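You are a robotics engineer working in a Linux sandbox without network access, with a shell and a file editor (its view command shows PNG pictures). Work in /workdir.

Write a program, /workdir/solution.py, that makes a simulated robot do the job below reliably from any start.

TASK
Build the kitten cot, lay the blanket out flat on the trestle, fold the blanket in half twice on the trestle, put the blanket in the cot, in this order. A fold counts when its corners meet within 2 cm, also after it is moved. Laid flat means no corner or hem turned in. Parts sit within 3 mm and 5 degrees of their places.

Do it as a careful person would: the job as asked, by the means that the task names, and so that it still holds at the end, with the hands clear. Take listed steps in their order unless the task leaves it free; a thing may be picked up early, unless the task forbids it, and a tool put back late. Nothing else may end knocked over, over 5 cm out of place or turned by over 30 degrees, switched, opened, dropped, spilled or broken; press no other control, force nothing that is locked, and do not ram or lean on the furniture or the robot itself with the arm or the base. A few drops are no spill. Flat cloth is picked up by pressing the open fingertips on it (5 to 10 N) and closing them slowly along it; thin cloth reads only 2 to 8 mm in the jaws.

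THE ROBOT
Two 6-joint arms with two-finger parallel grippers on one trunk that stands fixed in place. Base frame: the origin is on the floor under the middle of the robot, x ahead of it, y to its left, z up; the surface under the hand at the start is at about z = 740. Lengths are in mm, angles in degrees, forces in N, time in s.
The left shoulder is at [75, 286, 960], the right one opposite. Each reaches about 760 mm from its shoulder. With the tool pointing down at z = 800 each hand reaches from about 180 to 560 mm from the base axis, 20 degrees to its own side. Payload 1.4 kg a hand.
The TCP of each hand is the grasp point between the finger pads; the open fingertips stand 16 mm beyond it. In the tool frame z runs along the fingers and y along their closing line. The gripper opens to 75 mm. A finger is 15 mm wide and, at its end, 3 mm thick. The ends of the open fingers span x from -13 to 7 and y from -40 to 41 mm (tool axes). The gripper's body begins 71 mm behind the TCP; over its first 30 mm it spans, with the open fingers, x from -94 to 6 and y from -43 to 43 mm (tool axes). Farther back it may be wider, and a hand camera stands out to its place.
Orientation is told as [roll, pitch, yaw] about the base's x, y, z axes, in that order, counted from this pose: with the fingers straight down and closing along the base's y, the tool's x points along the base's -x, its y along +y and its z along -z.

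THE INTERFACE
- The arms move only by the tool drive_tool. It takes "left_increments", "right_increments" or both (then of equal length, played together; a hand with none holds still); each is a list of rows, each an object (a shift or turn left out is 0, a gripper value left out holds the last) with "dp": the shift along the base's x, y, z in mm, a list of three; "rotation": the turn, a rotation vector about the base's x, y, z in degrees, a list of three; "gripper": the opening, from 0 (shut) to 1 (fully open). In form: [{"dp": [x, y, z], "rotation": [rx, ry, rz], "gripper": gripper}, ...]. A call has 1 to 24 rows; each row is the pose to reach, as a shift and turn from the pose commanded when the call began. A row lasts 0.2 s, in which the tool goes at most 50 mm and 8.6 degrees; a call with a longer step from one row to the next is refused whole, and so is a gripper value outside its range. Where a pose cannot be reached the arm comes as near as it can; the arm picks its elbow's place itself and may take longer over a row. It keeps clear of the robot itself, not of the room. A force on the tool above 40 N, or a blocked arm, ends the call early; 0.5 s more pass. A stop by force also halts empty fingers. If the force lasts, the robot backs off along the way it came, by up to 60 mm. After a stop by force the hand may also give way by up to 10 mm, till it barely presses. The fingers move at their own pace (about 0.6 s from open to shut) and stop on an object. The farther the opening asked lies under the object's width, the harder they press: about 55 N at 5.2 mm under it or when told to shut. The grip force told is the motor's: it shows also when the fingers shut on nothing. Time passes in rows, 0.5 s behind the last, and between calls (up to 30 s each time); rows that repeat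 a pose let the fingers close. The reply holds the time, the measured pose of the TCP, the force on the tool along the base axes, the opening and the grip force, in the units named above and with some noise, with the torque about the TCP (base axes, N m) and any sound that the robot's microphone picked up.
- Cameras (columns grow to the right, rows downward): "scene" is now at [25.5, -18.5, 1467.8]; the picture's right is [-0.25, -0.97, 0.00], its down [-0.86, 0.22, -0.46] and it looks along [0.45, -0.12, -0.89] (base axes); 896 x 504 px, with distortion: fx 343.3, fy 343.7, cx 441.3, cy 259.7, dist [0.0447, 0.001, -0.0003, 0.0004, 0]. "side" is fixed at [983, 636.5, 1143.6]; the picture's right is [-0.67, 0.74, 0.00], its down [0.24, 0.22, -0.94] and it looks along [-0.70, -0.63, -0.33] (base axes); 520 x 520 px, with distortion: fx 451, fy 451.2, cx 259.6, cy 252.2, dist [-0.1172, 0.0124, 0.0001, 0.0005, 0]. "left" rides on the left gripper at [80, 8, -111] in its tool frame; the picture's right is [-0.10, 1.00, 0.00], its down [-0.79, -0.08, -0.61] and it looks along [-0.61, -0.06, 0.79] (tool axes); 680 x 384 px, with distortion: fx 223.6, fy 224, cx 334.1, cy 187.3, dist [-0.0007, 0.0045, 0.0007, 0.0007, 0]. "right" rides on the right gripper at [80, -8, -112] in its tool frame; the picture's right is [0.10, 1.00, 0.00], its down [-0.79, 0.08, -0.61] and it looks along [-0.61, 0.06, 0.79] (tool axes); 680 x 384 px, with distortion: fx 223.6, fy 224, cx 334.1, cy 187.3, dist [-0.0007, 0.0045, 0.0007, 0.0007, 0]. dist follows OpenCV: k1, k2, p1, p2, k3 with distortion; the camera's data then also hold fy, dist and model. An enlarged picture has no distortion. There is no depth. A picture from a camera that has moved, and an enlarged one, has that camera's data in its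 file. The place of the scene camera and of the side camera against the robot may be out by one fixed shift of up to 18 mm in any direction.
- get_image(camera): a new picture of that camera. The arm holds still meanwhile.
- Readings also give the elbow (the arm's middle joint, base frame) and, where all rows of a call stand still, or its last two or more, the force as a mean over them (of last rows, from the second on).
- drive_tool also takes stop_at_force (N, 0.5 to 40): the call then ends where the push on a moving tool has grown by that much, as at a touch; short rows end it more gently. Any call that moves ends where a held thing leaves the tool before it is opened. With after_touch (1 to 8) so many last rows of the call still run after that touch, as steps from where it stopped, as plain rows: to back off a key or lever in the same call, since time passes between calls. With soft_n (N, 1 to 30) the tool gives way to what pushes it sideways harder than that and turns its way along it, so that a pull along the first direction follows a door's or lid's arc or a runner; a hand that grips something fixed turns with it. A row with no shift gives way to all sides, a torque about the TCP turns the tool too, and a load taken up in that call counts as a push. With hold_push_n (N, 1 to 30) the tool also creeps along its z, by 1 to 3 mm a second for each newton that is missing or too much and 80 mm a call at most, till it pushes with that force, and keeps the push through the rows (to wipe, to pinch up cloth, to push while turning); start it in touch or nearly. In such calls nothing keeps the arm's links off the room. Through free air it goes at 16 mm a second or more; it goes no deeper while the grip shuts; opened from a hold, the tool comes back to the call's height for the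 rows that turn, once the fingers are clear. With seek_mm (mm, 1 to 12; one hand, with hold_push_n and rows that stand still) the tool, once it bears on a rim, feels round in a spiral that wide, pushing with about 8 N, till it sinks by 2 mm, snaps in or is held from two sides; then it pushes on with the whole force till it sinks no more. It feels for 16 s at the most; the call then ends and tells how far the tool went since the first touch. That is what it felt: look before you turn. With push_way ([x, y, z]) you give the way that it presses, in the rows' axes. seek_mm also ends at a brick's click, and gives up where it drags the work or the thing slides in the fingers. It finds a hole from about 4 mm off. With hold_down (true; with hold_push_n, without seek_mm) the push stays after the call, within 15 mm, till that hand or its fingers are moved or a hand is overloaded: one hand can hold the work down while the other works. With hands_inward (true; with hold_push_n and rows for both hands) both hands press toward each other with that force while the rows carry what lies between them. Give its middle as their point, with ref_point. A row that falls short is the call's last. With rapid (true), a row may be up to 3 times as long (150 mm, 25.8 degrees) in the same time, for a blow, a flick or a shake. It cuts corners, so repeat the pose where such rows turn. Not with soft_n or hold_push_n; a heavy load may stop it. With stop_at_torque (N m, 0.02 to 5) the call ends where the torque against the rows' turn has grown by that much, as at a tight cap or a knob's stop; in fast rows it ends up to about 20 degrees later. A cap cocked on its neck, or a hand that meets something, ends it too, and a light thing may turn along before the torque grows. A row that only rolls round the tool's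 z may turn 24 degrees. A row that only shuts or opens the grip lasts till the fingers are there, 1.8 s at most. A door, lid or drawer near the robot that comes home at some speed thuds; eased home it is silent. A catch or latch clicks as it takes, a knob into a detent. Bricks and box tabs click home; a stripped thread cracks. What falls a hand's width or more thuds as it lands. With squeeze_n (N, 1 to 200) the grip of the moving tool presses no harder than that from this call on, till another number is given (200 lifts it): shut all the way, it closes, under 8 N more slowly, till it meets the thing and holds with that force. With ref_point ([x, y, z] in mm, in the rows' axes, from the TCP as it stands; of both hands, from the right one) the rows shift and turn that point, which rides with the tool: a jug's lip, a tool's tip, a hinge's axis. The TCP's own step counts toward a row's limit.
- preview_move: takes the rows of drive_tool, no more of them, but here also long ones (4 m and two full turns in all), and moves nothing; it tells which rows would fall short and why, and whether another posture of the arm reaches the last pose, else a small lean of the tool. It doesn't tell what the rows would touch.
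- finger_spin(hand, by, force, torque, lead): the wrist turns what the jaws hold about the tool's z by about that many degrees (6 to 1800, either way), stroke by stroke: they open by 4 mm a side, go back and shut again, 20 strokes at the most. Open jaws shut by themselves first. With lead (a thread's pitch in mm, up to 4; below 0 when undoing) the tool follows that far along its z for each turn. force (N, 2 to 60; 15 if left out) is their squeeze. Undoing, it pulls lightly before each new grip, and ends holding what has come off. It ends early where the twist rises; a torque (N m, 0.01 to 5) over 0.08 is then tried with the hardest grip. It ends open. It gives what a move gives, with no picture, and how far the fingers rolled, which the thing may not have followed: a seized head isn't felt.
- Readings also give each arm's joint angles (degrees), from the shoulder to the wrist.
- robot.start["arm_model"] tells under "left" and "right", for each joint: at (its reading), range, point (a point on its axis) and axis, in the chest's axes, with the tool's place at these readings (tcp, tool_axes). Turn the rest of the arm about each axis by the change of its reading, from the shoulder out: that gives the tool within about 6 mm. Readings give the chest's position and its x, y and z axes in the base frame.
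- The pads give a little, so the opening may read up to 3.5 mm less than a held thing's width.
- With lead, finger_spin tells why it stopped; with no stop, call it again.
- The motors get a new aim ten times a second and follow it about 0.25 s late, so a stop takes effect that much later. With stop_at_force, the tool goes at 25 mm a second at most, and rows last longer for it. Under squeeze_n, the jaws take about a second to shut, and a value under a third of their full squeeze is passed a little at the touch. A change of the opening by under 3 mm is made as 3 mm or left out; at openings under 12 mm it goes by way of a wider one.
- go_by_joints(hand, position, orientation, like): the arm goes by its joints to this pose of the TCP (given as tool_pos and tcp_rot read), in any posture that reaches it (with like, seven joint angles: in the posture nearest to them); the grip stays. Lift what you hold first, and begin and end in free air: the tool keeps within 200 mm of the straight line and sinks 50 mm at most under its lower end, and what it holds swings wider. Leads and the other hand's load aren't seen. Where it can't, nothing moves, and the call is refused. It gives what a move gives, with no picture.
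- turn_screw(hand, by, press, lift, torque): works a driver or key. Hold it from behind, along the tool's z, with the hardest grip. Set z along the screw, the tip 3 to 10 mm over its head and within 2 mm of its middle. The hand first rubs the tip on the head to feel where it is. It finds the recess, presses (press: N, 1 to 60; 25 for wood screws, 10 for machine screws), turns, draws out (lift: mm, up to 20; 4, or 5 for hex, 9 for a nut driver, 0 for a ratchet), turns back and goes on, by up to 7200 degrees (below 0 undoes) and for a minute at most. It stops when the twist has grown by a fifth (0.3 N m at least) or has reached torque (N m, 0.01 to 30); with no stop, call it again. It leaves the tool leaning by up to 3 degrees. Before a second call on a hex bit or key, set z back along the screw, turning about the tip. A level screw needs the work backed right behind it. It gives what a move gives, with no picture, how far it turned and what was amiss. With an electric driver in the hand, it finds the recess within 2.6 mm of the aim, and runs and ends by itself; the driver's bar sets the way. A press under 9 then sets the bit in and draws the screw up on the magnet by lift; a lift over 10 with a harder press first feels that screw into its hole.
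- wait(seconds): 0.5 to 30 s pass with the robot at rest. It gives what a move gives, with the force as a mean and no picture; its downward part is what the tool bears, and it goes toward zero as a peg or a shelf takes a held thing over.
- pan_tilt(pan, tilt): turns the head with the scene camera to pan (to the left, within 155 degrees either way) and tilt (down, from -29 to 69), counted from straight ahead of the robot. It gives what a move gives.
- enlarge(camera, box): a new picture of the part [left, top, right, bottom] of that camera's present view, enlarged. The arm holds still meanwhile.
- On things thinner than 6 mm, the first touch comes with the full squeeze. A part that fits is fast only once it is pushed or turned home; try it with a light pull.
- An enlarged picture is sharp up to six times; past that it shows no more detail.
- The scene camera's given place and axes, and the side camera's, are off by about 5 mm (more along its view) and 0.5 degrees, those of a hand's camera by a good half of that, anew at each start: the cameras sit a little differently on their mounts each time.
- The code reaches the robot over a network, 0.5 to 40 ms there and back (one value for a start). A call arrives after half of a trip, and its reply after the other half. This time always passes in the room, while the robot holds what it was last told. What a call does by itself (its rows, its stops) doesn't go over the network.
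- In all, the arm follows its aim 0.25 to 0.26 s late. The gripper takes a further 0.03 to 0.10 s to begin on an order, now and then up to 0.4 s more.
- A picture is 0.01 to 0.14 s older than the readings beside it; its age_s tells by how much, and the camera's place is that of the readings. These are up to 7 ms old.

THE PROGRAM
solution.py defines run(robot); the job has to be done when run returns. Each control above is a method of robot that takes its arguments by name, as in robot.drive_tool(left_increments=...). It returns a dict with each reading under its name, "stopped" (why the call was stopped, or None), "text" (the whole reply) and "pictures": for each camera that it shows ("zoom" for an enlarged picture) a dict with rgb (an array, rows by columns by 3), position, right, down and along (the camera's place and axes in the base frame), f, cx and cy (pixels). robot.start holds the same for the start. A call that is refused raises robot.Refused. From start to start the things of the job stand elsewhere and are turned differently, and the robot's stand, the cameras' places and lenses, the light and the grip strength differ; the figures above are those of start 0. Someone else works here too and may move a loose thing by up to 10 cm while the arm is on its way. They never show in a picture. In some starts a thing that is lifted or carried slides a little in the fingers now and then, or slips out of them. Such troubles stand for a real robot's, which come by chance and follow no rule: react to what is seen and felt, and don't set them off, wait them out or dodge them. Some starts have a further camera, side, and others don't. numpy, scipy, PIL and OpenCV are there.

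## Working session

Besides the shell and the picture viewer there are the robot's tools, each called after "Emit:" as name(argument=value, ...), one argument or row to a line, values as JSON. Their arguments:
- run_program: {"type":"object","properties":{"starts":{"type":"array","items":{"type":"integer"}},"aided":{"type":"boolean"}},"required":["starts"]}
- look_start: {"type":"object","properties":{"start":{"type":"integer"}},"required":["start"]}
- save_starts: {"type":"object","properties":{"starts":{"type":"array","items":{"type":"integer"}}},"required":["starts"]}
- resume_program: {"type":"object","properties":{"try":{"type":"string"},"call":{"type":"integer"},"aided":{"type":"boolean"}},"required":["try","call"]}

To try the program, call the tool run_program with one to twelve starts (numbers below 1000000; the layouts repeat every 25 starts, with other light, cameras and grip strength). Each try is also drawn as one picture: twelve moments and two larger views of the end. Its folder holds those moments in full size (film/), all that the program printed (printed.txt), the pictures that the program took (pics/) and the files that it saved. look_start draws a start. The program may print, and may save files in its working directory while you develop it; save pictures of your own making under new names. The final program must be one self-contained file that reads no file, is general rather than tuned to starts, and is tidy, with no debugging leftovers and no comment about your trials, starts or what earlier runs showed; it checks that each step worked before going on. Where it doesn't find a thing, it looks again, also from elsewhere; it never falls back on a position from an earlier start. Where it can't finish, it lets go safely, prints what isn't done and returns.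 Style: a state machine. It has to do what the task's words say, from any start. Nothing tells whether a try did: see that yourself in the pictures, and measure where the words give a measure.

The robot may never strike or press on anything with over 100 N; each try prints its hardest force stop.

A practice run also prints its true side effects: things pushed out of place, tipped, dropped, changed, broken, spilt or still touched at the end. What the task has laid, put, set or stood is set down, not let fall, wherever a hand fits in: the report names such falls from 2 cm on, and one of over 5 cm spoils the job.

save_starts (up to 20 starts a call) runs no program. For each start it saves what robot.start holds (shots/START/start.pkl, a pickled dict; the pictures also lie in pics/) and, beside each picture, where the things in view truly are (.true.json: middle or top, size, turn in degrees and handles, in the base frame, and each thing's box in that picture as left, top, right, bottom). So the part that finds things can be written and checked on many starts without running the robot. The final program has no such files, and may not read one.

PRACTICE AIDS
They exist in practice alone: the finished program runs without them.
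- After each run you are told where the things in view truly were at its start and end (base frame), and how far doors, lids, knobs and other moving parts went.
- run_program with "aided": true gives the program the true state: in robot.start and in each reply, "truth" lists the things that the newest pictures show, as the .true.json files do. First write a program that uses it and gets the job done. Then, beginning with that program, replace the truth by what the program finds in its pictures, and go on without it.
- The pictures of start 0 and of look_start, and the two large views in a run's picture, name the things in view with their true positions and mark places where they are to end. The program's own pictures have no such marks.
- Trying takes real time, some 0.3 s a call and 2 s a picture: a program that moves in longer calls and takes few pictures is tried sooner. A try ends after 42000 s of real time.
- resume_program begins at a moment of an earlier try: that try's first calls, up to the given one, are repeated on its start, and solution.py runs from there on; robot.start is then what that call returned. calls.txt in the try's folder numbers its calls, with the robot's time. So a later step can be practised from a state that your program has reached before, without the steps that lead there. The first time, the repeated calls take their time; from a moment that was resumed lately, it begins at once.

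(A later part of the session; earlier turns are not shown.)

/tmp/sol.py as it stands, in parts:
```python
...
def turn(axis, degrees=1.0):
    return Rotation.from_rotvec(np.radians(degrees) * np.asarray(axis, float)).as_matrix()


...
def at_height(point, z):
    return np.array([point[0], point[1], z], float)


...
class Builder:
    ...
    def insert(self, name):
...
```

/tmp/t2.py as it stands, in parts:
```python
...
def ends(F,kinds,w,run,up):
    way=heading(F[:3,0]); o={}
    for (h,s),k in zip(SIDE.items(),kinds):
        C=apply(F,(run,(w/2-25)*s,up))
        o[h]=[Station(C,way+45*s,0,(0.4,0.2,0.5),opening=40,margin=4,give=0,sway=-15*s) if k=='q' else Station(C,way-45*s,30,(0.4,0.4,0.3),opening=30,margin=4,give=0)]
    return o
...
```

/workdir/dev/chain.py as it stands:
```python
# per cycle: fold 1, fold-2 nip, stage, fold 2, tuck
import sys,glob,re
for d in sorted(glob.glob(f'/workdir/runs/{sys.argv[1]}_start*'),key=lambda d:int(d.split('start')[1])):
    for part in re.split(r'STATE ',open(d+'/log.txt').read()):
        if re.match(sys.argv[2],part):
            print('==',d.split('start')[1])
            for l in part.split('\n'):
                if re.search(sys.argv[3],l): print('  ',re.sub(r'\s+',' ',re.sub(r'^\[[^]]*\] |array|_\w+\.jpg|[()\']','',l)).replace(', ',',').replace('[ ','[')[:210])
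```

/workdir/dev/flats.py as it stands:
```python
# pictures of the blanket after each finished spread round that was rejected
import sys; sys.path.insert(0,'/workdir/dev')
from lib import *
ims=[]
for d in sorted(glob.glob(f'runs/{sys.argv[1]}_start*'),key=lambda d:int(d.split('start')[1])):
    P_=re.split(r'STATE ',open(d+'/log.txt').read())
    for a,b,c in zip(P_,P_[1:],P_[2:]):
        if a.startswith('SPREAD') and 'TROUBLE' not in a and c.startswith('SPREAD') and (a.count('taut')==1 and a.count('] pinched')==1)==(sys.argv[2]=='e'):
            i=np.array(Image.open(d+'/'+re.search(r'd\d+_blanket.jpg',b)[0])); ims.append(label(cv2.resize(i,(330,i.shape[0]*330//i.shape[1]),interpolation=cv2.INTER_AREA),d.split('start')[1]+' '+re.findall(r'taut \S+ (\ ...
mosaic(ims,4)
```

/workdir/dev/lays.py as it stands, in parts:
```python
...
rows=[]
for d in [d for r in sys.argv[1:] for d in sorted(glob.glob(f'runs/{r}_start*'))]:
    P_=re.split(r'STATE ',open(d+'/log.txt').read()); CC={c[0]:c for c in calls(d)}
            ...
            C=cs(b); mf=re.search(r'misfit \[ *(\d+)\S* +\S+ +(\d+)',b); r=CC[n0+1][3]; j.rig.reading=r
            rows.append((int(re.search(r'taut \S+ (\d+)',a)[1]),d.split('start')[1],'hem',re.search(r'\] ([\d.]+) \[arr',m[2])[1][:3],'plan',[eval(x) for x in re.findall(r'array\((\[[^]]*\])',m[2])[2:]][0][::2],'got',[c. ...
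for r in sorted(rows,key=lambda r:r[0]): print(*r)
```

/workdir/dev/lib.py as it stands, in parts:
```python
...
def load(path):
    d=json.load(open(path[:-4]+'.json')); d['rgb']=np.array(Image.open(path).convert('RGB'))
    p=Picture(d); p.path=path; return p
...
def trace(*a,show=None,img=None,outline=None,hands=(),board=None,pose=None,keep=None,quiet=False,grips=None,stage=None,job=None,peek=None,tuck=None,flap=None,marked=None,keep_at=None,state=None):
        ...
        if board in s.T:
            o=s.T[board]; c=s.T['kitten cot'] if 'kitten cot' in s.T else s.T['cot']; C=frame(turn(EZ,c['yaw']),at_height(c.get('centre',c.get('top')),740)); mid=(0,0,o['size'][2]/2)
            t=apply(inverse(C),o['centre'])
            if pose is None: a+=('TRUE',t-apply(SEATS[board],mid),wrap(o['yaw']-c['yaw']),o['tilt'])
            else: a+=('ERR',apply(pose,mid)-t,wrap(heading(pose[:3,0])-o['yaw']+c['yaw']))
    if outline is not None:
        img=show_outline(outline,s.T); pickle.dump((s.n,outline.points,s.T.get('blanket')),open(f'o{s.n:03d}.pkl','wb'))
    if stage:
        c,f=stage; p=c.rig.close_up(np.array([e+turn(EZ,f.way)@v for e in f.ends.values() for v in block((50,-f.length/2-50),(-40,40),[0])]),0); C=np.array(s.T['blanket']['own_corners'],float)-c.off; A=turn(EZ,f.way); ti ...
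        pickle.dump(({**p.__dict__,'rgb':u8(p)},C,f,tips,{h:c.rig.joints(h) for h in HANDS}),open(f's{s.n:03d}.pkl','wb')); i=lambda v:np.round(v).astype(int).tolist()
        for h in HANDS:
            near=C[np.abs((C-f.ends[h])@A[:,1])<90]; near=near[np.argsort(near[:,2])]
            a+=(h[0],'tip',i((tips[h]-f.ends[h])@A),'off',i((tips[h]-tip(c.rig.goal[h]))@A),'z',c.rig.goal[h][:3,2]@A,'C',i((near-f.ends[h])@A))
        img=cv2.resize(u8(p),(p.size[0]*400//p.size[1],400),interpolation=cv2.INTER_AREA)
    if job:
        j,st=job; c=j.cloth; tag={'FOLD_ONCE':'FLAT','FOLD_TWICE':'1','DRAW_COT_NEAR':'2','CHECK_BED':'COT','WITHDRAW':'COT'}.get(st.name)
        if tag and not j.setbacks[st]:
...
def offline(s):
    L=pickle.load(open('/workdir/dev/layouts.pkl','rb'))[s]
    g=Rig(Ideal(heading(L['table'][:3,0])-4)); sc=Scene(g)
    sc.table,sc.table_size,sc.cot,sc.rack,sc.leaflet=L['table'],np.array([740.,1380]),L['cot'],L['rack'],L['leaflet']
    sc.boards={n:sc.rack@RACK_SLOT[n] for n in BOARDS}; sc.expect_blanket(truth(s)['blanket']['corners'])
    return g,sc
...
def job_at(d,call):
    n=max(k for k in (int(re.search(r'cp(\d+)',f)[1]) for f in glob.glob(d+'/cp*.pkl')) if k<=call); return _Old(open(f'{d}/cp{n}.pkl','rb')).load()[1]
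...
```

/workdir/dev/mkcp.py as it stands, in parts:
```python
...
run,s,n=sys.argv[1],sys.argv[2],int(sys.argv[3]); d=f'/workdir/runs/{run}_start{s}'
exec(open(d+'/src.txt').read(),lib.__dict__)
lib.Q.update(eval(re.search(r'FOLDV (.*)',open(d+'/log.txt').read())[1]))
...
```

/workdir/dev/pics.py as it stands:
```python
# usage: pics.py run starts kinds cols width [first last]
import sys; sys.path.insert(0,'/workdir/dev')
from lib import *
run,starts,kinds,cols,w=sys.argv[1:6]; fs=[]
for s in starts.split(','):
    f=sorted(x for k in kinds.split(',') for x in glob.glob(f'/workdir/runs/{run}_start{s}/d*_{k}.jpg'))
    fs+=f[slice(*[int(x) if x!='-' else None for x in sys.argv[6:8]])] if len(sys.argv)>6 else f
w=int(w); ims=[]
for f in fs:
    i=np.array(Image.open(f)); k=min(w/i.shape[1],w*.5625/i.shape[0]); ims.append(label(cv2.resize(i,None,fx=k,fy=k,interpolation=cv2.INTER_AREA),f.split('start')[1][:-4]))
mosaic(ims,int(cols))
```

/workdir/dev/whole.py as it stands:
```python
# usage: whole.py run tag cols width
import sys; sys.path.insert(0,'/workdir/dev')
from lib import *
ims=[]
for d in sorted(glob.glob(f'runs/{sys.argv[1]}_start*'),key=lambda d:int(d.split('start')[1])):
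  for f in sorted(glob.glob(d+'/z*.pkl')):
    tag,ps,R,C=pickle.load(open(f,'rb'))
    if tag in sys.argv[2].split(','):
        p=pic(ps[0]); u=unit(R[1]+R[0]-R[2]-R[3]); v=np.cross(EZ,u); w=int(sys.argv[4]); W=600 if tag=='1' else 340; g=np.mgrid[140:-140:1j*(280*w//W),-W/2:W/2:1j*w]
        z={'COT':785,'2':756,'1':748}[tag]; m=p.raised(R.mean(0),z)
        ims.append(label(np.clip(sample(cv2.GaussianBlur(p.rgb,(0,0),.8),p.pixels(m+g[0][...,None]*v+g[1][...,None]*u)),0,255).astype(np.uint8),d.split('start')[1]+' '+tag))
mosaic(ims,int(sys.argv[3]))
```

```bash
cd /workdir; python3 dev/chain.py 121 TUCK_IN "pinched \[\('r|taken|peeled|\] over|\] laid" | sed -E 's/span [0-9.]+ [0-9.]+//' | cut -c1-130; grep -h "FOLDV.*follow" runs/121_start*/log.txt | tr '\n' ' ' | sed 's/FOLDV//g; s/.follow.: //g'
```

```text
== 104
   pinched [r,8.3,[-5,6,33]] CORNER [[-11,-2,0],[-16,-3,7],[-35,2,1],[-26,-9,34]] d058
   taken 0.00 [[0,0,35],[3,-3,43],[8,-23,37],[14,-8,70]] max 24  [0.0,8.3] d059
   peeled [[0,0,105],[2,-3,113],[12,-22,106],[8,-8,141]] max 25  [8.6,8.0] d061
   over [[0,0,259],[-3,-1,269],[9,-24,269],[-14,-3,294]] max 31  [7.4,7.7] d062
   laid [[0,0,53],[-1,-4,62],[1,-28,62],[-6,-11,89]] max 28  [7.4,7.7] d063
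== 116
   pinched [r,7.6,[-5,6,37]] CORNER [[-15,-9,4],[-16,13,4],[-33,-5,33],[-56,-15,-28]] d051
   taken 0.22 [[0,0,8],[-25,33,42],[-45,21,42],[-20,16,72]] max 49  [0.0,7.4] d052
== 116
   pinched [r,8.3,[-5,5,36]] CORNER [[-11,10,0],[-13,-11,2],[-15,-13,6],[-35,-2,39]] d054
   taken 0.00 [[0,0,39],[3,-1,43],[-19,-10,37],[5,-23,76]] max 27  [0.0,8.3] d055
   peeled [[0,0,113],[3,-1,117],[-11,-18,104],[7,-26,148]] max 26  [6.9,8.3] d057
   over [[0,0,268],[-3,2,274],[-7,-21,263],[-15,-12,308]] max 23  [6.2,7.6] d058
   laid [[0,0,32],[4,-87,66],[-13,-100,51],[-7,-107,98]] max 107  [6.0,7.4] d059
== 116
   pinched [r,8.5,[0,2,33]] CORNER [[-11,0,-2],[-15,0,3],[-20,20,-1],[-34,4,29]] d087
   taken 0.00 [[0,0,32],[3,-2,37],[-11,-18,33],[11,-21,64]] max 23  [0.0,8.5] d088
   peeled [[0,0,104],[2,-1,111],[-4,-21,106],[11,-17,141]] max 21  [8.3,8.5] d090
   over [[0,0,262],[-3,0,269],[-4,-20,265],[-12,-12,299]] max 20  [6.9,8.3] d091
   laid [[0,0,56],[-1,-2,63],[-14,-17,55],[-11,-15,92]] max 22  [6.9,8.3] d092
== 117
   pinched [r,8.7,[-3,4,37]] CORNER [[-18,1,1],[-26,12,-1],[-39,9,30],[-38,4,40]] d079
   taken 0.00 [[0,0,39],[-4,-12,36],[5,-22,68],[9,-18,78]] max 22  [0.0,8.7] d080
   peeled [[0,0,107],[1,-14,103],[5,-22,135],[7,-15,147]] max 22  [7.5,8.4] d082
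   over [[0,0,262],[3,-14,260],[-10,-20,290],[-16,-11,300]] max 22  [6.3,8.4] d083
   laid [[0,0,56],[-2,-15,53],[-10,-21,82],[-12,-16,95]] max 23  [6.3,8.4] d084
== 118
   pinched [r,8.3,[-3,3,37]] CORNER [[-7,2,0],[-5,5,-5],[-27,12,2],[-24,-7,28]] d055
   taken 0.00 [[0,0,32],[3,0,37],[6,-22,40],[21,-9,66]] max 22  [0.0,7.9] d056
   peeled [[0,0,101],[3,1,106],[12,-17,112],[14,-4,140]] max 20  [6.5,7.6] d058
   over [[0,0,47],[-30,-204,271],[-20,-220,269],[-40,-201,304]] max 220  [5.8,6.8] d059
   laid [[0,0,31],[135,-191,52],[137,-212,60],[132,-198,83]] max 252  [5.8,6.8] d060
== 118
   pinched [r,7.9,[-6,6,36]] CORNER [[-6,4,-2],[-8,5,0],[-15,-2,25],[-27,5,33]] d094
   taken 0.00 [[0,0,34],[0,-2,37],[9,-19,70],[10,-6,62]] max 21  [0.0,7.9] d095
   peeled [[0,0,106],[0,-2,108],[8,-18,142],[5,-5,134]] max 19  [6.1,7.9] d097
   over [[0,0,262],[-1,-2,264],[-13,-12,299],[-11,-2,287]] max 17  [5.4,7.9] d098
   laid [[0,0,54],[-1,-2,56],[-11,-21,88],[-5,-6,81]] max 23  [4.7,7.9] d099
== 119
   pinched [r,7.7,[-1,3,37]] CORNER [[-2,3,-1],[-5,0,3],[-13,9,17],[-15,-13,23]] d064
   taken 0.00 [[0,0,41],[4,-1,45],[1,-13,59],[22,-3,65]] max 23  [0.0,7.7] d065
   peeled [[0,0,104],[3,1,109],[2,-12,123],[14,6,133]] max 21  [7.0,7.3] d067
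   over [[0,0,262],[-1,4,269],[-5,-3,282],[-8,16,290]] max 19  [6.6,7.3] d068
   laid [[0,0,49],[2,-1,58],[-6,-11,70],[7,1,84]] max 17  [5.9,7.0] d069
== 120
   pinched [r,8.6,[-3,9,38]] CORNER [[-19,8,2],[-24,7,11],[-31,11,25],[-33,1,35]] d066
   taken 0.00 [[0,0,42],[3,-4,51],[4,-12,64],[14,-8,74]] max 16  [0.0,8.6] d067
   peeled [[0,0,111],[3,-3,121],[4,-10,134],[9,-2,145]] max 10  [8.6,8.6] d069
   over [[0,0,262],[-3,-1,273],[-8,-10,283],[-13,0,293]] max 13  [7.9,8.3] d070
   laid [[0,0,58],[-1,-4,68],[-6,-11,79],[-2,-5,92]] max 12  [7.6,7.9] d071
== 121
   pinched [r,7.4,[0,1,37]] CORNER [[-11,6,4],[-9,-15,0],[-14,-21,6],[-26,-5,31]] d051
   taken 0.00 [[0,0,37],[8,-1,44],[-17,-15,42],[1,-20,69]] max 28  [0.0,7.4] d052
   peeled [[0,0,108],[4,1,119],[-11,-20,109],[-1,-23,140]] max 25  [7.4,7.0] d054
   over [[0,0,68],[-50,-170,269],[-52,-199,269],[-61,-186,295]] max 205  [7.0,7.0] d055
   laid [[0,0,31],[99,-185,69],[78,-202,59],[82,-202,91]] max 218  [7.0,6.6] d056
== 121
   pinched [r,7.8,[-5,1,37]] CORNER [[-6,-11,-2],[-12,12,-9],[-12,-13,7],[-26,-12,38]] d084
   taken 0.00 [[0,0,35],[5,-5,45],[-19,-14,28],[9,-18,77]] max 28  [0.0,7.8] d085
   peeled [[0,0,106],[5,-2,117],[-2,-22,95],[7,-15,148]] max 22  [8.2,7.4] d087
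   over [[0,0,267],[-7,4,280],[3,-23,266],[-18,0,310]] max 31  [6.6,7.0] d088
   laid [[0,0,30],[92,-188,68],[91,-206,45],[83,-202,97]] max 225  [6.2,7.0] d089
 {1.35}  {1.35}  {1.35}  {1.1}  {1.1}  {1.1}  {1.35}  {1.1}  {1.35}  {1.1}  {1.1} 
```

```bash
cd /workdir; rm -f /tmp/m.png; python3 dev/whole.py 121 2,COT 9 200; python3 - <<'E'
from PIL import Image
print(Image.open('/tmp/m.png').size)
E
```

```text
(1800, 656)
```

View /tmp/m.png

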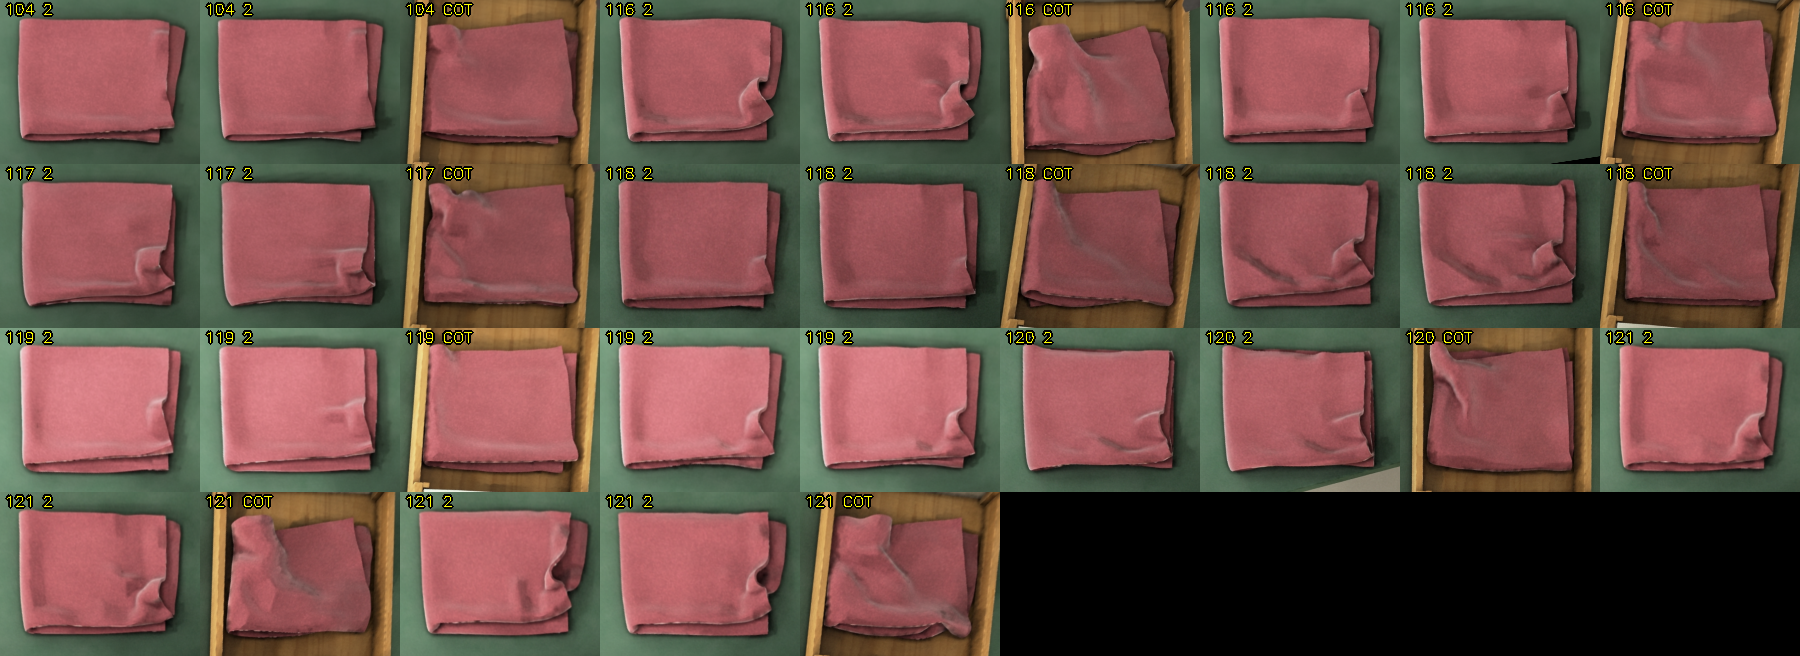

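```bash
cd /workdir; cat dev/st.py | head -30; cat > dev/st2.py <<'E'
# fold 2: fold-1 offset, corners in the jaws before release and after it; frame: u along the fold, v away
import sys; sys.path.insert(0,'/workdir/dev')
from lib import *
i=lambda v:str(np.round(v).astype(int).tolist()).replace(' ','')
for r in sys.argv[1:]:
  for d in sorted(glob.glob(f'runs/{r}_start*')):
    fs=sorted(glob.glob(d+'/[sz][0-9]*.pkl'),key=lambda f:int(re.search(r'/[sz](\d+)',f)[1])); z1=st=None
    for f in fs:
        o=pickle.load(open(f,'rb'))
        if '/s' in f[len(d):]: st=o if o[2].layers==2 else None
        elif o[0]=='1': z1=o
        elif o[0]=='2' and st:
            p,C,fo,tips,_=st; st=None; A=turn(EZ,fo.way); h=[h for h in HANDS if fo.sides[h]>0][0]; C1,C2=z1[3],o[3]
            c=job_at(d,int(re.search(r'/z(\d+)',f)[1])).cloth; C=C[c.ids]; base=at_height(C[1],740); b2=at_height(C2[1],740)
            print(d[5:].replace('_start','/'),h[0],'A',i(((C1[3]-C1[2])@A)[:2]),'tip',i((tips[h]-base)@A),'held c3',i((C[3]-base)@A),'c2',i((C[2]-base)@A),'| c3',i((C2[3]-b2)@A),'c2',i((C2[2]-b2)@A),'loss',i(((C2[3]-C2[2])@A)[:2]+((C1[3]-C1[2])@A)[:2]*(1,-1)-(17,0)))
E
python3 dev/st2.py 098 121
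```

```text
import sys,glob,re
for d in sorted(glob.glob(f'/workdir/runs/{sys.argv[1]}_start*'),key=lambda d:int(d.split('start')[1])):
    T=open(d+'/log.txt').read()
    for m in re.finditer(r'STATE '+sys.argv[2]+r'.*?(\nFOLD[12C].*?\n|TROUBLE)',T,re.S):
        b=m[0]
        if 'stage' not in b or 'TROUBLE' in b: continue
        g=lambda p:' '.join(re.findall(p,b))
        print(d.split('start')[1],re.sub(r", | +",lambda m:',' if m[0]==', ' else ' ',' | '.join([g(r'CORNER (\[\[.*?\]\])'),g(r'flap \w+ ([\d]+)'),g(r'hem \[(\w+)'),g(r'eased (.*)'),g(r'tip (\[[^\]]*\]) off'),g(r'FOLD[12] \[.*?\] (.*)')])))
098/1 l A [20,-5] tip [-27,-17,22] held c3 [-40,-4,28] c2 [-23,-22,30] | c3 [-4,2,28] c2 [1,-14,26] loss [-2,21]
098/10 l A [17,4] tip [-23,-20,26] held c3 [-42,-8,43] c2 [-23,-27,37] | c3 [9,10,13] c2 [-8,-19,20] loss [18,24]
098/11 l A [22,-2] tip [-33,-17,24] held c3 [-48,-8,30] c2 [-29,-20,28] | c3 [-5,8,27] c2 [-11,-16,44] loss [11,27]
098/12 l A [23,-2] tip [-31,-15,23] held c3 [-51,2,39] c2 [-27,-17,29] | c3 [15,12,11] c2 [-9,-6,23] loss [30,20]
098/12 l A [14,-3] tip [-27,-19,24] held c3 [-43,-10,36] c2 [-23,-24,29] | c3 [5,-3,18] c2 [-9,-20,32] loss [11,19]
098/13 l A [20,-9] tip [-29,-29,24] held c3 [-50,-14,37] c2 [-34,-30,23] | c3 [7,-10,13] c2 [-7,-14,38] loss [17,13]
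098/14 l A [26,-12] tip [-22,-24,25] held c3 [-34,-20,31] c2 [-23,-29,29] | c3 [5,-9,26] c2 [1,-21,42] loss [13,23]
098/15 l A [20,-7] tip [-35,-19,25] held c3 [-55,-10,34] c2 [-36,-26,25] | c3 [-3,-3,17] c2 [-10,-12,34] loss [10,17]
098/15 l A [23,-12] tip [-28,-25,23] held c3 [-43,-17,32] c2 [-32,-27,21] | c3 [-12,-2,24] c2 [-14,-12,27] loss [8,21]
098/2 l A [18,-5] tip [-24,-25,24] held c3 [-47,-15,34] c2 [-28,-25,28] | c3 [13,8,15] c2 [-2,-6,27] loss [16,19]
098/5 l A [17,-3] tip [-25,-31,23] held c3 [-44,-25,49] c2 [-21,-35,26] | c3 [11,4,21] c2 [7,-11,32] loss [4,18]
098/7 l A [14,-5] tip [-27,-13,23] held c3 [-45,1,40] c2 [-25,-15,25] | c3 [4,10,21] c2 [-7,-2,25] loss [8,16]
098/7 l A [23,2] tip [-21,-26,23] held c3 [-43,-15,46] c2 [-18,-31,36] | c3 [10,3,18] c2 [1,-26,21] loss [16,27]
098/9 l A [22,-20] tip [-30,-25,21] held c3 [-40,-21,36] c2 [-31,-30,24] | c3 [2,-12,17] c2 [-5,-14,36] loss [12,22]
121/104 l A [14,-2] tip [-23,0,24] held c3 [-44,8,32] c2 [-28,-1,28] | c3 [36,14,3] c2 [7,17,19] loss [26,0]
121/116 l A [8,-9] tip [-19,-24,25] held c3 [-38,-15,29] c2 [-20,-26,25] | c3 [30,-5,5] c2 [12,-6,23] loss [9,10]
121/116 l A [14,-11] tip [-15,-16,22] held c3 [-30,-9,41] c2 [-18,-17,23] | c3 [24,-2,3] c2 [7,4,22] loss [13,5]
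121/117 l A [16,-13] tip [-9,-14,23] held c3 [-19,-9,25] c2 [-13,-13,22] | c3 [5,-1,15] c2 [2,0,27] loss [2,12]
121/118 l A [10,-6] tip [-14,-6,21] held c3 [-34,0,33] c2 [-23,-5,24] | c3 [22,6,8] c2 [2,16,20] loss [13,-3]
121/118 l A [10,-7] tip [-17,-14,25] held c3 [-34,-7,34] c2 [-24,-10,23] | c3 [14,4,30] c2 [-6,0,31] loss [13,12]
121/119 l A [7,-4] tip [-19,0,22] held c3 [-29,3,27] c2 [-22,0,21] | c3 [19,11,18] c2 [-1,14,21] loss [10,1]
121/119 l A [5,-7] tip [-17,7,21] held c3 [-35,14,26] c2 [-19,6,20] | c3 [27,17,8] c2 [5,20,24] loss [10,4]
121/120 l A [12,-14] tip [-30,-16,23] held c3 [-30,-14,21] c2 [-34,-13,27] | c3 [0,-16,16] c2 [-8,-3,23] loss [3,1]
121/121 l A [9,-9] tip [-11,-4,24] held c3 [-24,-4,32] c2 [-15,-8,23] | c3 [27,0,3] c2 [5,2,26] loss [14,6]
121/121 l A [7,-9] tip [-15,-9,24] held c3 [-25,-9,34] c2 [-22,-11,27] | c3 [34,3,4] c2 [6,10,24] loss [18,3]
```

```bash
cd /workdir; python3 dev/chain.py 121 FOLD_TWICE '\] stage|\] follow|eased' | grep -v == | sed -E 's/ r tip.*//; s/follow (\[[^]]*\] [-0-9.]+) \[([0-9.]+).*/\1 e\2/' | paste - - - - - - | cut -f3- | tr -s ' \t' ' ' | cut -c1-200
```

```text
 [-11.7 226.8 0. ] -0.46 e46.6 [-11.7 226.8 0. ] -0.43 e45.5 eased [24.6 -0.4 -0.2] stage l tip [-26,-21,24] off [1,-3,1] z [0.4 -0. -0.9] C [[-4,-21,3],[0,-16,9],[-32,-23,28],[-48,-13,32]]
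 [2.8 237.2 0. ] -0.52 e40.3 [2.8 237.2 0. ] -0.55 e41. eased [26.2 -4.5 -0. ] stage l tip [-25,-20,25] off [1,-2,2] z [0.4 -0. -0.9] C [[-6,4,3],[-1,5,11],[-25,-22,25],[-43,-12,29]]
 [-19.4 220.7 0. ] 0.06 e46.8 [-19.4 220.7 0. ] 0.10 e48.7 eased [24. -0.8 0.3] stage l tip [-25,-20,22] off [0,-2,-1] z [0.2 -0.1 -1. ] C [[-10,-4,2],[-9,-3,8],[-28,-21,23],[-41,-13,41]]
 [-11. 230.5 0. ] -2.42 e33.2 [-10.9 230.5 0. ] -2.41 e35.8 eased [14.6 0.1 -0. ] stage l tip [-29,-19,23] off [-2,-1,0] z [0.3 0.1 -1. ] C [[-20,-5,2],[-13,-11,7],[-33,-18,22],[-39,-14,25]]
 [-0.9 205.9 0. ] -1.15 e56.1 [-0.8 205.9 0. ] -1.17 e58.5 eased [17.2 -1.1 0.1] stage l tip [-23,-20,21] off [0,-2,-2] z [0.4 -0. -0.9] C [[-9,-14,2],[-7,-8,5],[-32,-19,24],[-43,-14,33]]
 [-2.4 231.8 0. ] -2.38 e24.4 [-2.2 231.8 0. ] -2.45 e27. eased [21.9 -3.1 -0.1] stage l tip [-25,-20,25] off [2,-2,2] z [0.3 0.1 -1. ] C [[-8,-6,2],[-6,-5,9],[-32,-16,23],[-42,-13,34]]
 [-8. 223.9 0. ] -3.51 e46.4 [-7.8 224. 0. ] -3.49 e48.1 eased [17. -1.6 0.4] stage l tip [-24,-19,22] off [-1,-1,-1] z [0.3 0.1 -1. ] C [[-5,-19,2],[-4,-16,5],[-27,-19,21],[-34,-16,27]]
 [-9.2 234. 0. ] -0.26 e35.5 [-9.2 234. 0. ] -0.25 e37.9 eased [25.3 -1.8 0.1] stage l tip [-26,-21,21] off [1,-3,-2] z [0.4 -0. -0.9] C [[-9,-27,2],[-13,-8,3],[-28,-21,20],[-44,-13,26]]
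 [-8.8 242.4 0. ] -1.21 e41.6 [-8.8 242.4 0. ] -1.24 e40.3 eased [1.4 -0.2 0. ] stage l tip [-29,-20,23] off [-2,-2,0] z [0.1 0.1 -1. ] C [[1,-3,3],[-5,-4,18],[-29,-17,21],[-33,-16,27]]
 [-2.3 232.3 0. ] -3.59 e36.4 [-2.2 232.4 0. ] -3.58 e38.1 eased [13.5 -1.8 0.2] stage l tip [-23,-20,24] off [1,-2,1] z [0.4 -0. -0.9] C [[-12,-16,2],[-17,-7,5],[-26,-24,23],[-36,-21,32]]
 [16.5 239.7 0. ] -3.66 e42.8 [16.5 239.7 0. ] -3.66 e42.8 eased [22. -4. 0.2] stage l tip [-26,-22,24] off [0,-4,1] z [0.1 0.2 -1. ] C [[-11,-13,2],[-15,-8,13],[-33,-24,27],[-36,-22,34]]
```

```bash
cd /workdir; cat > dev/st3.py <<'E'
# aim errors of a fold: silhouette corner (truth) minus estimate, before the fold and at the aim; motion after the aim
import sys; sys.path.insert(0,'/workdir/dev')
from lib import *
i=lambda v:str(np.round(v[:2]).astype(int).tolist()).replace(' ','')
L=int(sys.argv[2]); rows=[]
for d in sorted(glob.glob(f'runs/{sys.argv[1]}_start*')):
    num=lambda f:int(re.search(r'/[szo](\d+)\.',f)[1]); Qs=eval(re.search(r'\nQ = (.*)',open(d+'/src.txt').read())[1])
    for f in sorted(glob.glob(d+'/s[0-9]*.pkl'),key=num):
        p,C,fo,tips,_=pickle.load(open(f,'rb'))
        if fo.layers!=L: continue
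        zs=sorted(glob.glob(d+'/z*.pkl'),key=num); z0=pickle.load(open([z for z in zs if num(z)<num(f)][-1],'rb')); nz=[z for z in zs if num(z)>num(f)]
        c=job_at(d,num(f)-1).cloth; C=C[c.ids]; A=turn(EZ,fo.way)
        Ca=np.array(pickle.load(open(max((o for o in glob.glob(d+'/o[0-9]*.pkl') if num(o)<num(f)),key=num),'rb'))[2]['own_corners'],float)[c.ids]-c.off
        out=[d.split('start')[1]]; row=[]
        for h in HANDS:
            sd=fo.sides[h]
            if L==2 and sd<0: continue
            ks=[0,1] if L==2 else [2] if sd>0 else [1]; k=ks[-1]; e=fo.ends[h]-A@Qs['lead' if L==1 else 'lead2'][sd]
            v=[(((z0[3]-c.off)[ks]-z0[2][k])@A).max(0),((Ca[ks]-e)@A).max(0),(C[k]-Ca[k])@A]
            if nz: z=pickle.load(open(nz[0],'rb')); v.append((z[3][k]-c.off-C[k])@A)
            out+=[h[0]]+[n+' '+i(x) for n,x in zip(('first','aim','descent','release'),v)]; row+=[x[:2] for x in v[:3]]
        print(*out); rows.append(np.ravel(row))
print(np.mean(rows,0),np.std(rows,0))
E
python3 dev/st3.py 121 2; python3 dev/st3.py 098 2 | tail -1; python3 dev/st3.py 121 1
```

```text
104 l first [2,-18] aim [2,-18] descent [4,2] release [-2,-1]
116 l first [1,-1] aim [1,-1] descent [5,9] release [7,0]
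116 l first [-6,-4] aim [-4,-4] descent [2,4] release [3,-1]
117 l first [-7,1] aim [-6,-1] descent [-1,-1] release [10,-5]
118 l first [-7,-8] aim [-5,-8] descent [5,4] release [1,2]
118 l first [-11,-9] aim [-11,-9] descent [10,7] release [7,-1]
119 l first [-8,-15] aim [-7,-14] descent [9,-2] release [1,-2]
119 l first [-6,-11] aim [-5,-9] descent [3,2] release [2,-2]
120 l first [-4,-1] aim [-2,-1] descent [10,1] release [7,-5]
121 l first [-8,-8] aim [-6,-9] descent [2,5] release [9,-1]
121 l first [-10,-16] aim [-7,-13] descent [3,3] release [6,-1]
[-5.9 -8.4 -4.5 -8.   4.7  3. ] [3.9 6.2 3.6 5.5 3.4 3. ]
[-8.6 -1.2 -6.8 -3.   3.9  0.3] [5.  3.3 4.1 3.9 3.1 2.2]Traceback (most recent call last):
  File "/workdir/dev/st3.py", line 11, in <module>
    zs=sorted(glob.glob(d+'/z*.pkl'),key=num); z0=pickle.load(open([z for z in zs if num(z)<num(f)][-1],'rb')); nz=[z for z in zs if num(z)>num(f)]
                                                                   ~~~~~~~~~~~~~~~~~~~~~~~~~~~~~~~~^^^^
IndexError: list index out of range
```

```bash
cd /workdir; sed -i "s/z0=pickle.load(open(\[z for z in zs if num(z)<num(f)\]\[-1\],'rb')); nz/z0=pickle.load(open([z for z in zs if num(z)<num(f) or L==1][-1],'rb')); nz/" dev/st3.py; python3 dev/st3.py 121 1 | sed -E 's/first \S+ //g'; rm -f /tmp/m.png; python3 dev/whole.py 121 1 3 600
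```

```text
104 l aim [-3,1] descent [-1,0] release [4,1] r aim [1,4] descent [0,-1] release [0,0]
116 l aim [0,0] descent [0,0] release [-1,0] r aim [0,-1] descent [-1,-1] release [0,0]
116 l aim [-4,-2] descent [0,0] release [1,1] r aim [-2,0] descent [0,0] release [0,1]
117 l aim [-3,-3] descent [-6,0] release [-1,1] r aim [1,4] descent [9,-1] release [0,0]
118 l aim [0,2] descent [0,0] release [0,0] r aim [0,3] descent [1,0] release [-1,0]
118 l aim [-3,-2] descent [0,0] release [-3,0] r aim [1,1] descent [4,0] release [-1,-2]
119 l aim [1,-3] descent [0,0] release [-1,0] r aim [-2,4] descent [2,-1] release [1,2]
119 l aim [1,0] descent [-3,1] release [-1,1] r aim [-1,2] descent [1,-2] release [1,0]
120 l aim [-2,-4] descent [3,1] release [-1,3] r aim [-2,3] descent [0,0] release [0,0]
121 l aim [-2,0] descent [-1,0] release [8,1] r aim [-3,0] descent [0,0] release [0,0]
121 l aim [-3,-2] descent [-1,0] release [2,0] r aim [1,1] descent [0,1] release [0,0]
[ -10.5 -214.4   -1.7   -1.1   -0.8    0.2  -67.7   76.8   -0.5    1.9    1.5   -0.4] [22.3 15.   1.7  1.8  2.1  0.4 57.8 80.5  1.4  1.5  2.7  0.8]
```

View /tmp/m.png

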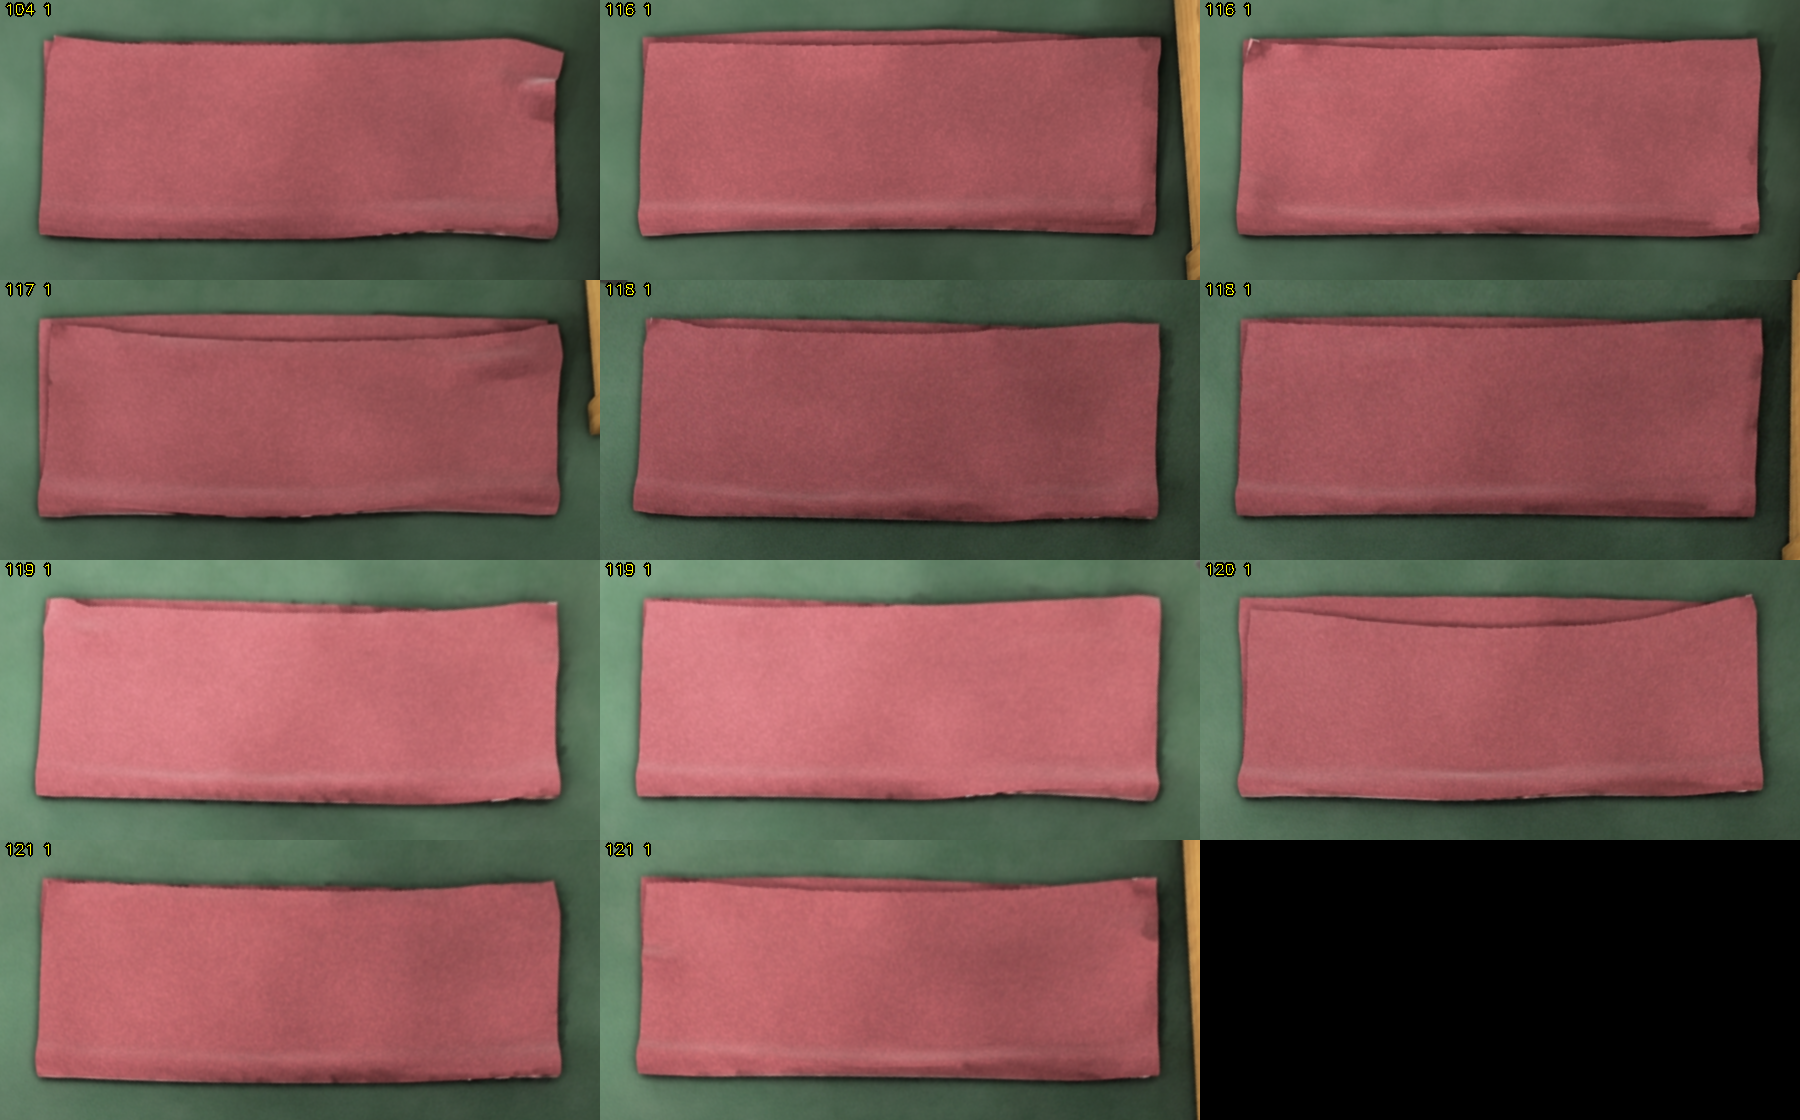

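```bash
cd /workdir; grep -h "spot" runs/121_start{103,106,108,124,117}/log.txt | cut -c1-100; rm -f /tmp/m.png; python3 dev/pics.py 121 108 blanket 5 360 0 25
```

```text
[203 t=316.9 r=428] spot [517.7 275.6 740. ] 45.24 -19.56 0 
[230 t=367.7 r=485] spot [513.5 271.3 740. ] 48.24 -24.50 0 
[193 t=283.1 r=411] spot [536.2 241.8 740. ] 45.23 -4.67 0 
[230 t=343.9 r=483] spot [536.2 241.8 740. ] 51.23 -7.20 10 
[147 t=188.6 r=268] spot [539.1 256.5 740. ] 42.29 -2.07 25 
[173 t=233.6 r=319] spot [539.1 256.5 740. ] 48.29 -4.39 40 
[258 t=320.9 r=487] spot [402.7 -21.  740. ] -0.20 -6.47 0 
[273 t=352.8 r=516] spot [402.7 -21.  740. ] -0.20 -6.47 0 
[171 t=242.6 r=350] spot [431.1 -16.  740. ] -0.28 12.63 5 
[205 t=302.6 r=421] spot [425.1 -16.  740. ] -0.28 10.99 10 
[564 t=1032.8 r=3264] spot [431.1 -16.  740. ] -0.28 12.63 5 
[584 t=1059.6 r=3331] spot [425.1 -16.  740. ] -0.28 10.99 10 
```

View /tmp/m.png

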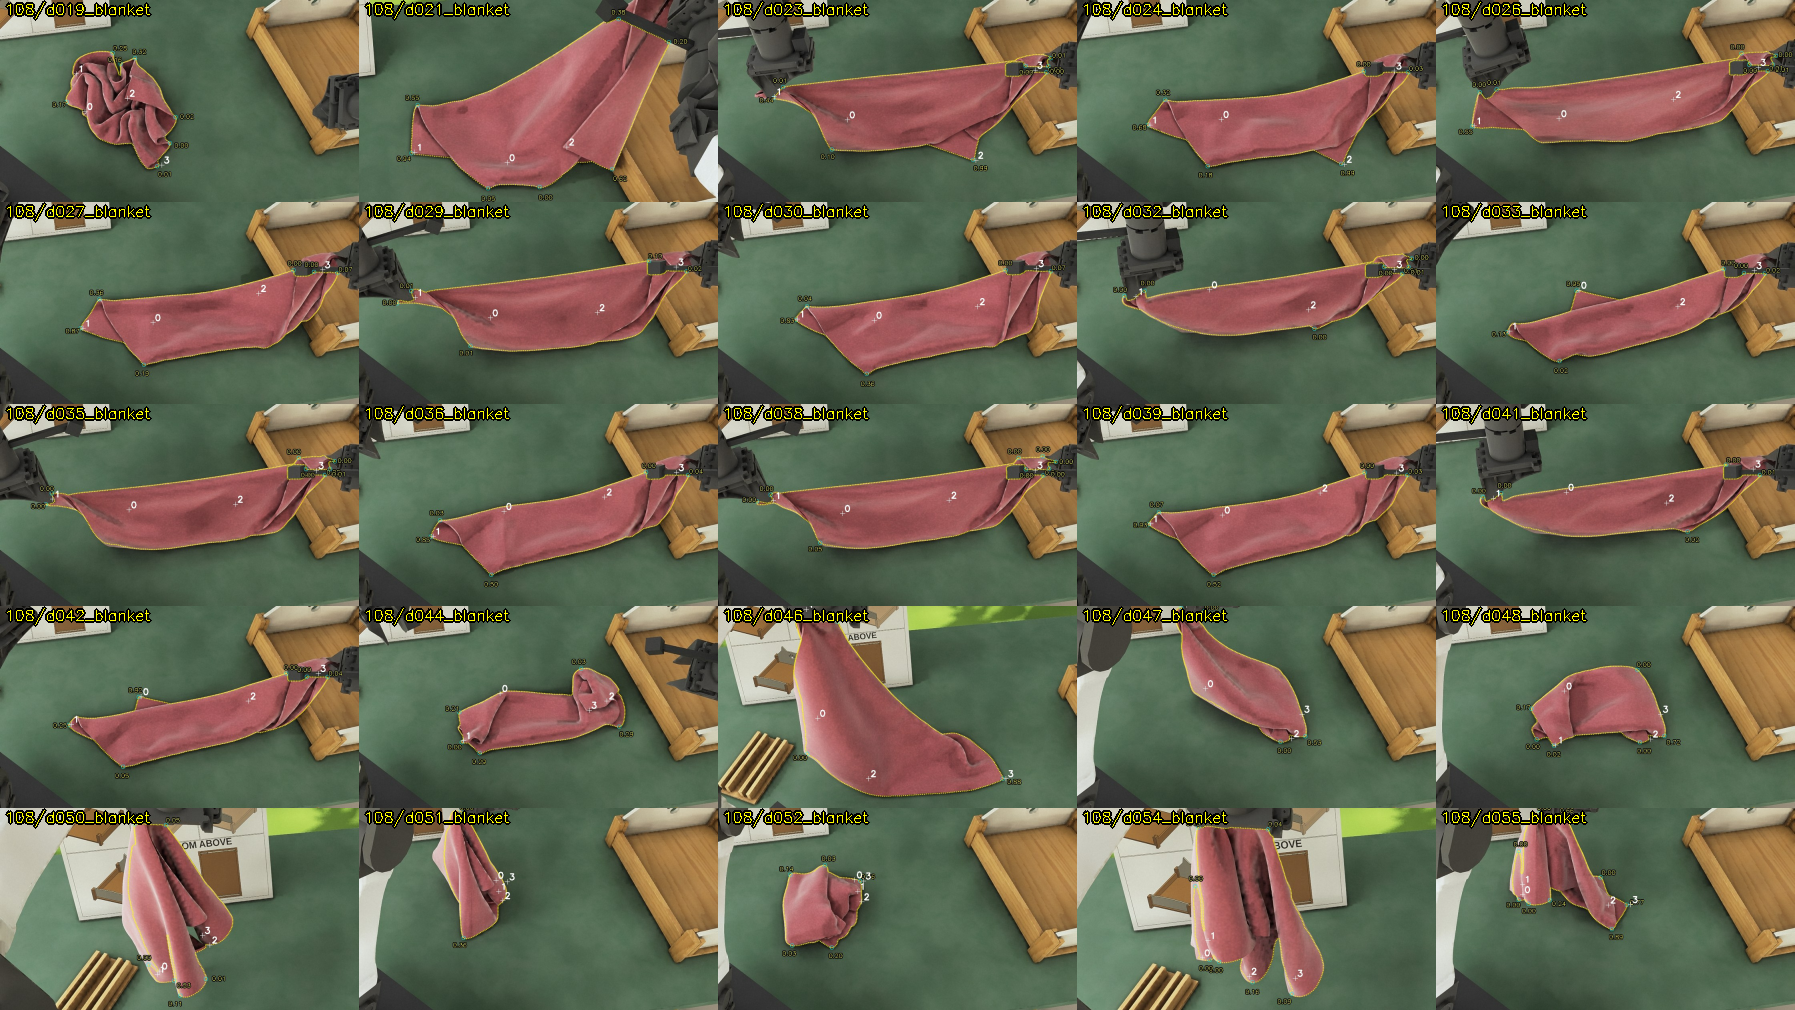

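```bash
cd /workdir; sed -i "s/d.split('start')\[1\],'hem'/d.split('start')[1],*re.findall(r'FOLDV (.*)',a),'hem'/" dev/lays.py; python3 dev/lays.py 121 | sed -E 's/plan.*got//' | sort -k4,4 -k6,6 | cut -c1-150; rm -f /tmp/m.png; sed -i 's/mosaic(ims,4)/mosaic(ims,5)/' dev/flats.py; python3 dev/flats.py 121 e
```

```text
470 124 hem 195  [[191, 402], [188, 400]] far [112 104] near [-117 -122] None --
470 124 hem 195  [[192, 402], [190, 404]] far [117  93] near [-151 -151] ('307', '325') --
475 124 hem 195  [[193, 404], [193, 407]] far [136 130] near [-140 -147] ('323', '325') --
471 124 hem 195  [[191, 405], [190, 403]] far [117 104] near [-208 -220] ('358', '364') --
473 124 hem 195  [[192, 408], [190, 405]] far [157 148] near [-134 -149] ('334', '346') --
475 124 hem 195  [[192, 408], [193, 403]] far [150 139] near [-183 -193] ('366', '350') --
477 124 hem 195  [[192, 408], [193, 406]] far [132 121] near [-125 -136] ('312', '323') --
477 124 hem 195  [[193, 408], [193, 407]] far [114 114] near [-206 -210] ('359', '359') --
481 124 hem 195  [[192, 410], [194, 409]] far [117 110] near [-139 -165] ('332', '313') --
484 124 hem 195  [[193, 411], [194, 412]] far [182 171] near [-211 -215] ('396', '390') OK
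485 124 hem 195  [[194, 412], [194, 412]] far [115  84] near [-139 -151] ('333', '298') --
524 117 hem 200  [[198, 420], [197, 425]] far [88  8] near [-109 -130] None --
472 117 hem 205  [[200, 403], [203, 403]] far [198 152] near [-186 -188] ('391', '375') --
478 117 hem 205  [[202, 406], [203, 405]] far [193 126] near [-196 -201] ('392', '370') --
479 117 hem 205  [[204, 407], [201, 409]] far [189 100] near [-203 -216] ('388', '354') --
481 117 hem 205  [[203, 407], [202, 408]] far [167 118] near [-137 -142] ('345', '328') --
483 117 hem 205  [[201, 407], [203, 409]] far [166 103] near [-141 -146] ('345', '317') --
478 117 hem 205  [[200, 409], [201, 405]] far [187 174] near [-204 -219] ('394', '396') OK
474 118 hem 225  [[221, 402], [224, 400]] far [190 151] near [-202 -208] ('390', '381') OK
472 119 hem 225  [[219, 404], [221, 404]] far [212 153] near [-173 -180] ('359', '398') --
474 118 hem 225  [[223, 405], [220, 402]] far [188 135] near [-203 -207] ('394', '363') --
474 119 hem 225  [[223, 405], [223, 404]] far [199 121] near [-186 -209] ('372', '384') --
482 118 hem 225  [[223, 407], [222, 409]] far [180 167] near [-123 -151] ('347', '345') --
477 118 hem 225  [[221, 410], [224, 407]] far [193 191] near [-191 -197] ('393', '387') OK
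481 119 hem 225  [[224, 410], [222, 404]] far [179 176] near [-212 -214] ('392', '393') OK
487 119 hem 225  [[224, 411], [222, 412]] far [168 128] near [-129 -155] ('348', '317') --
492 118 hem 225  [[224, 414], [223, 416]] far [119 114] near [-145 -148] ('320', '319') --
496 119 hem 225  [[221, 414], [223, 414]] far [152 128] near [-155 -174] ('347', '343') --
493 119 hem 225  [[221, 418], [225, 416]] far [154 138] near [-180 -185] ('372', '352') --
479 104 hem 230  [[226, 404], [230, 407]] far [151 142] near [-194 -201] ('371', '363') --
483 104 hem 230  [[226, 405], [230, 411]] far [158 141] near [-205 -206] ('381', '374') --
482 104 hem 230  [[228, 408], [227, 404]] far [190 169] near [-128 -172] ('345', '365') --
486 104 hem 230  [[227, 412], [227, 407]] far [171 141] near [-212 -221] ('394', '379') OK
484 116 hem 240  [[239, 408], [237, 407]] far [204 159] near [-186 -225] ('389', '388') OK
471 121 hem 245  [[241, 398], [243, 401]] far [220 142] near [-171 -186] ('363', '397') --
477 121 hem 245  [[240, 403], [241, 402]] far [182 182] near [-204 -208] ('395', '394') OK
483 121 hem 245  [[241, 405], [243, 406]] far [172 153] near [-137 -169] ('346', '349') --
503 120 hem 255  [[254, 420], [251, 417]] far [212 186] near [-178 -207] ('397', '395') OK
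```

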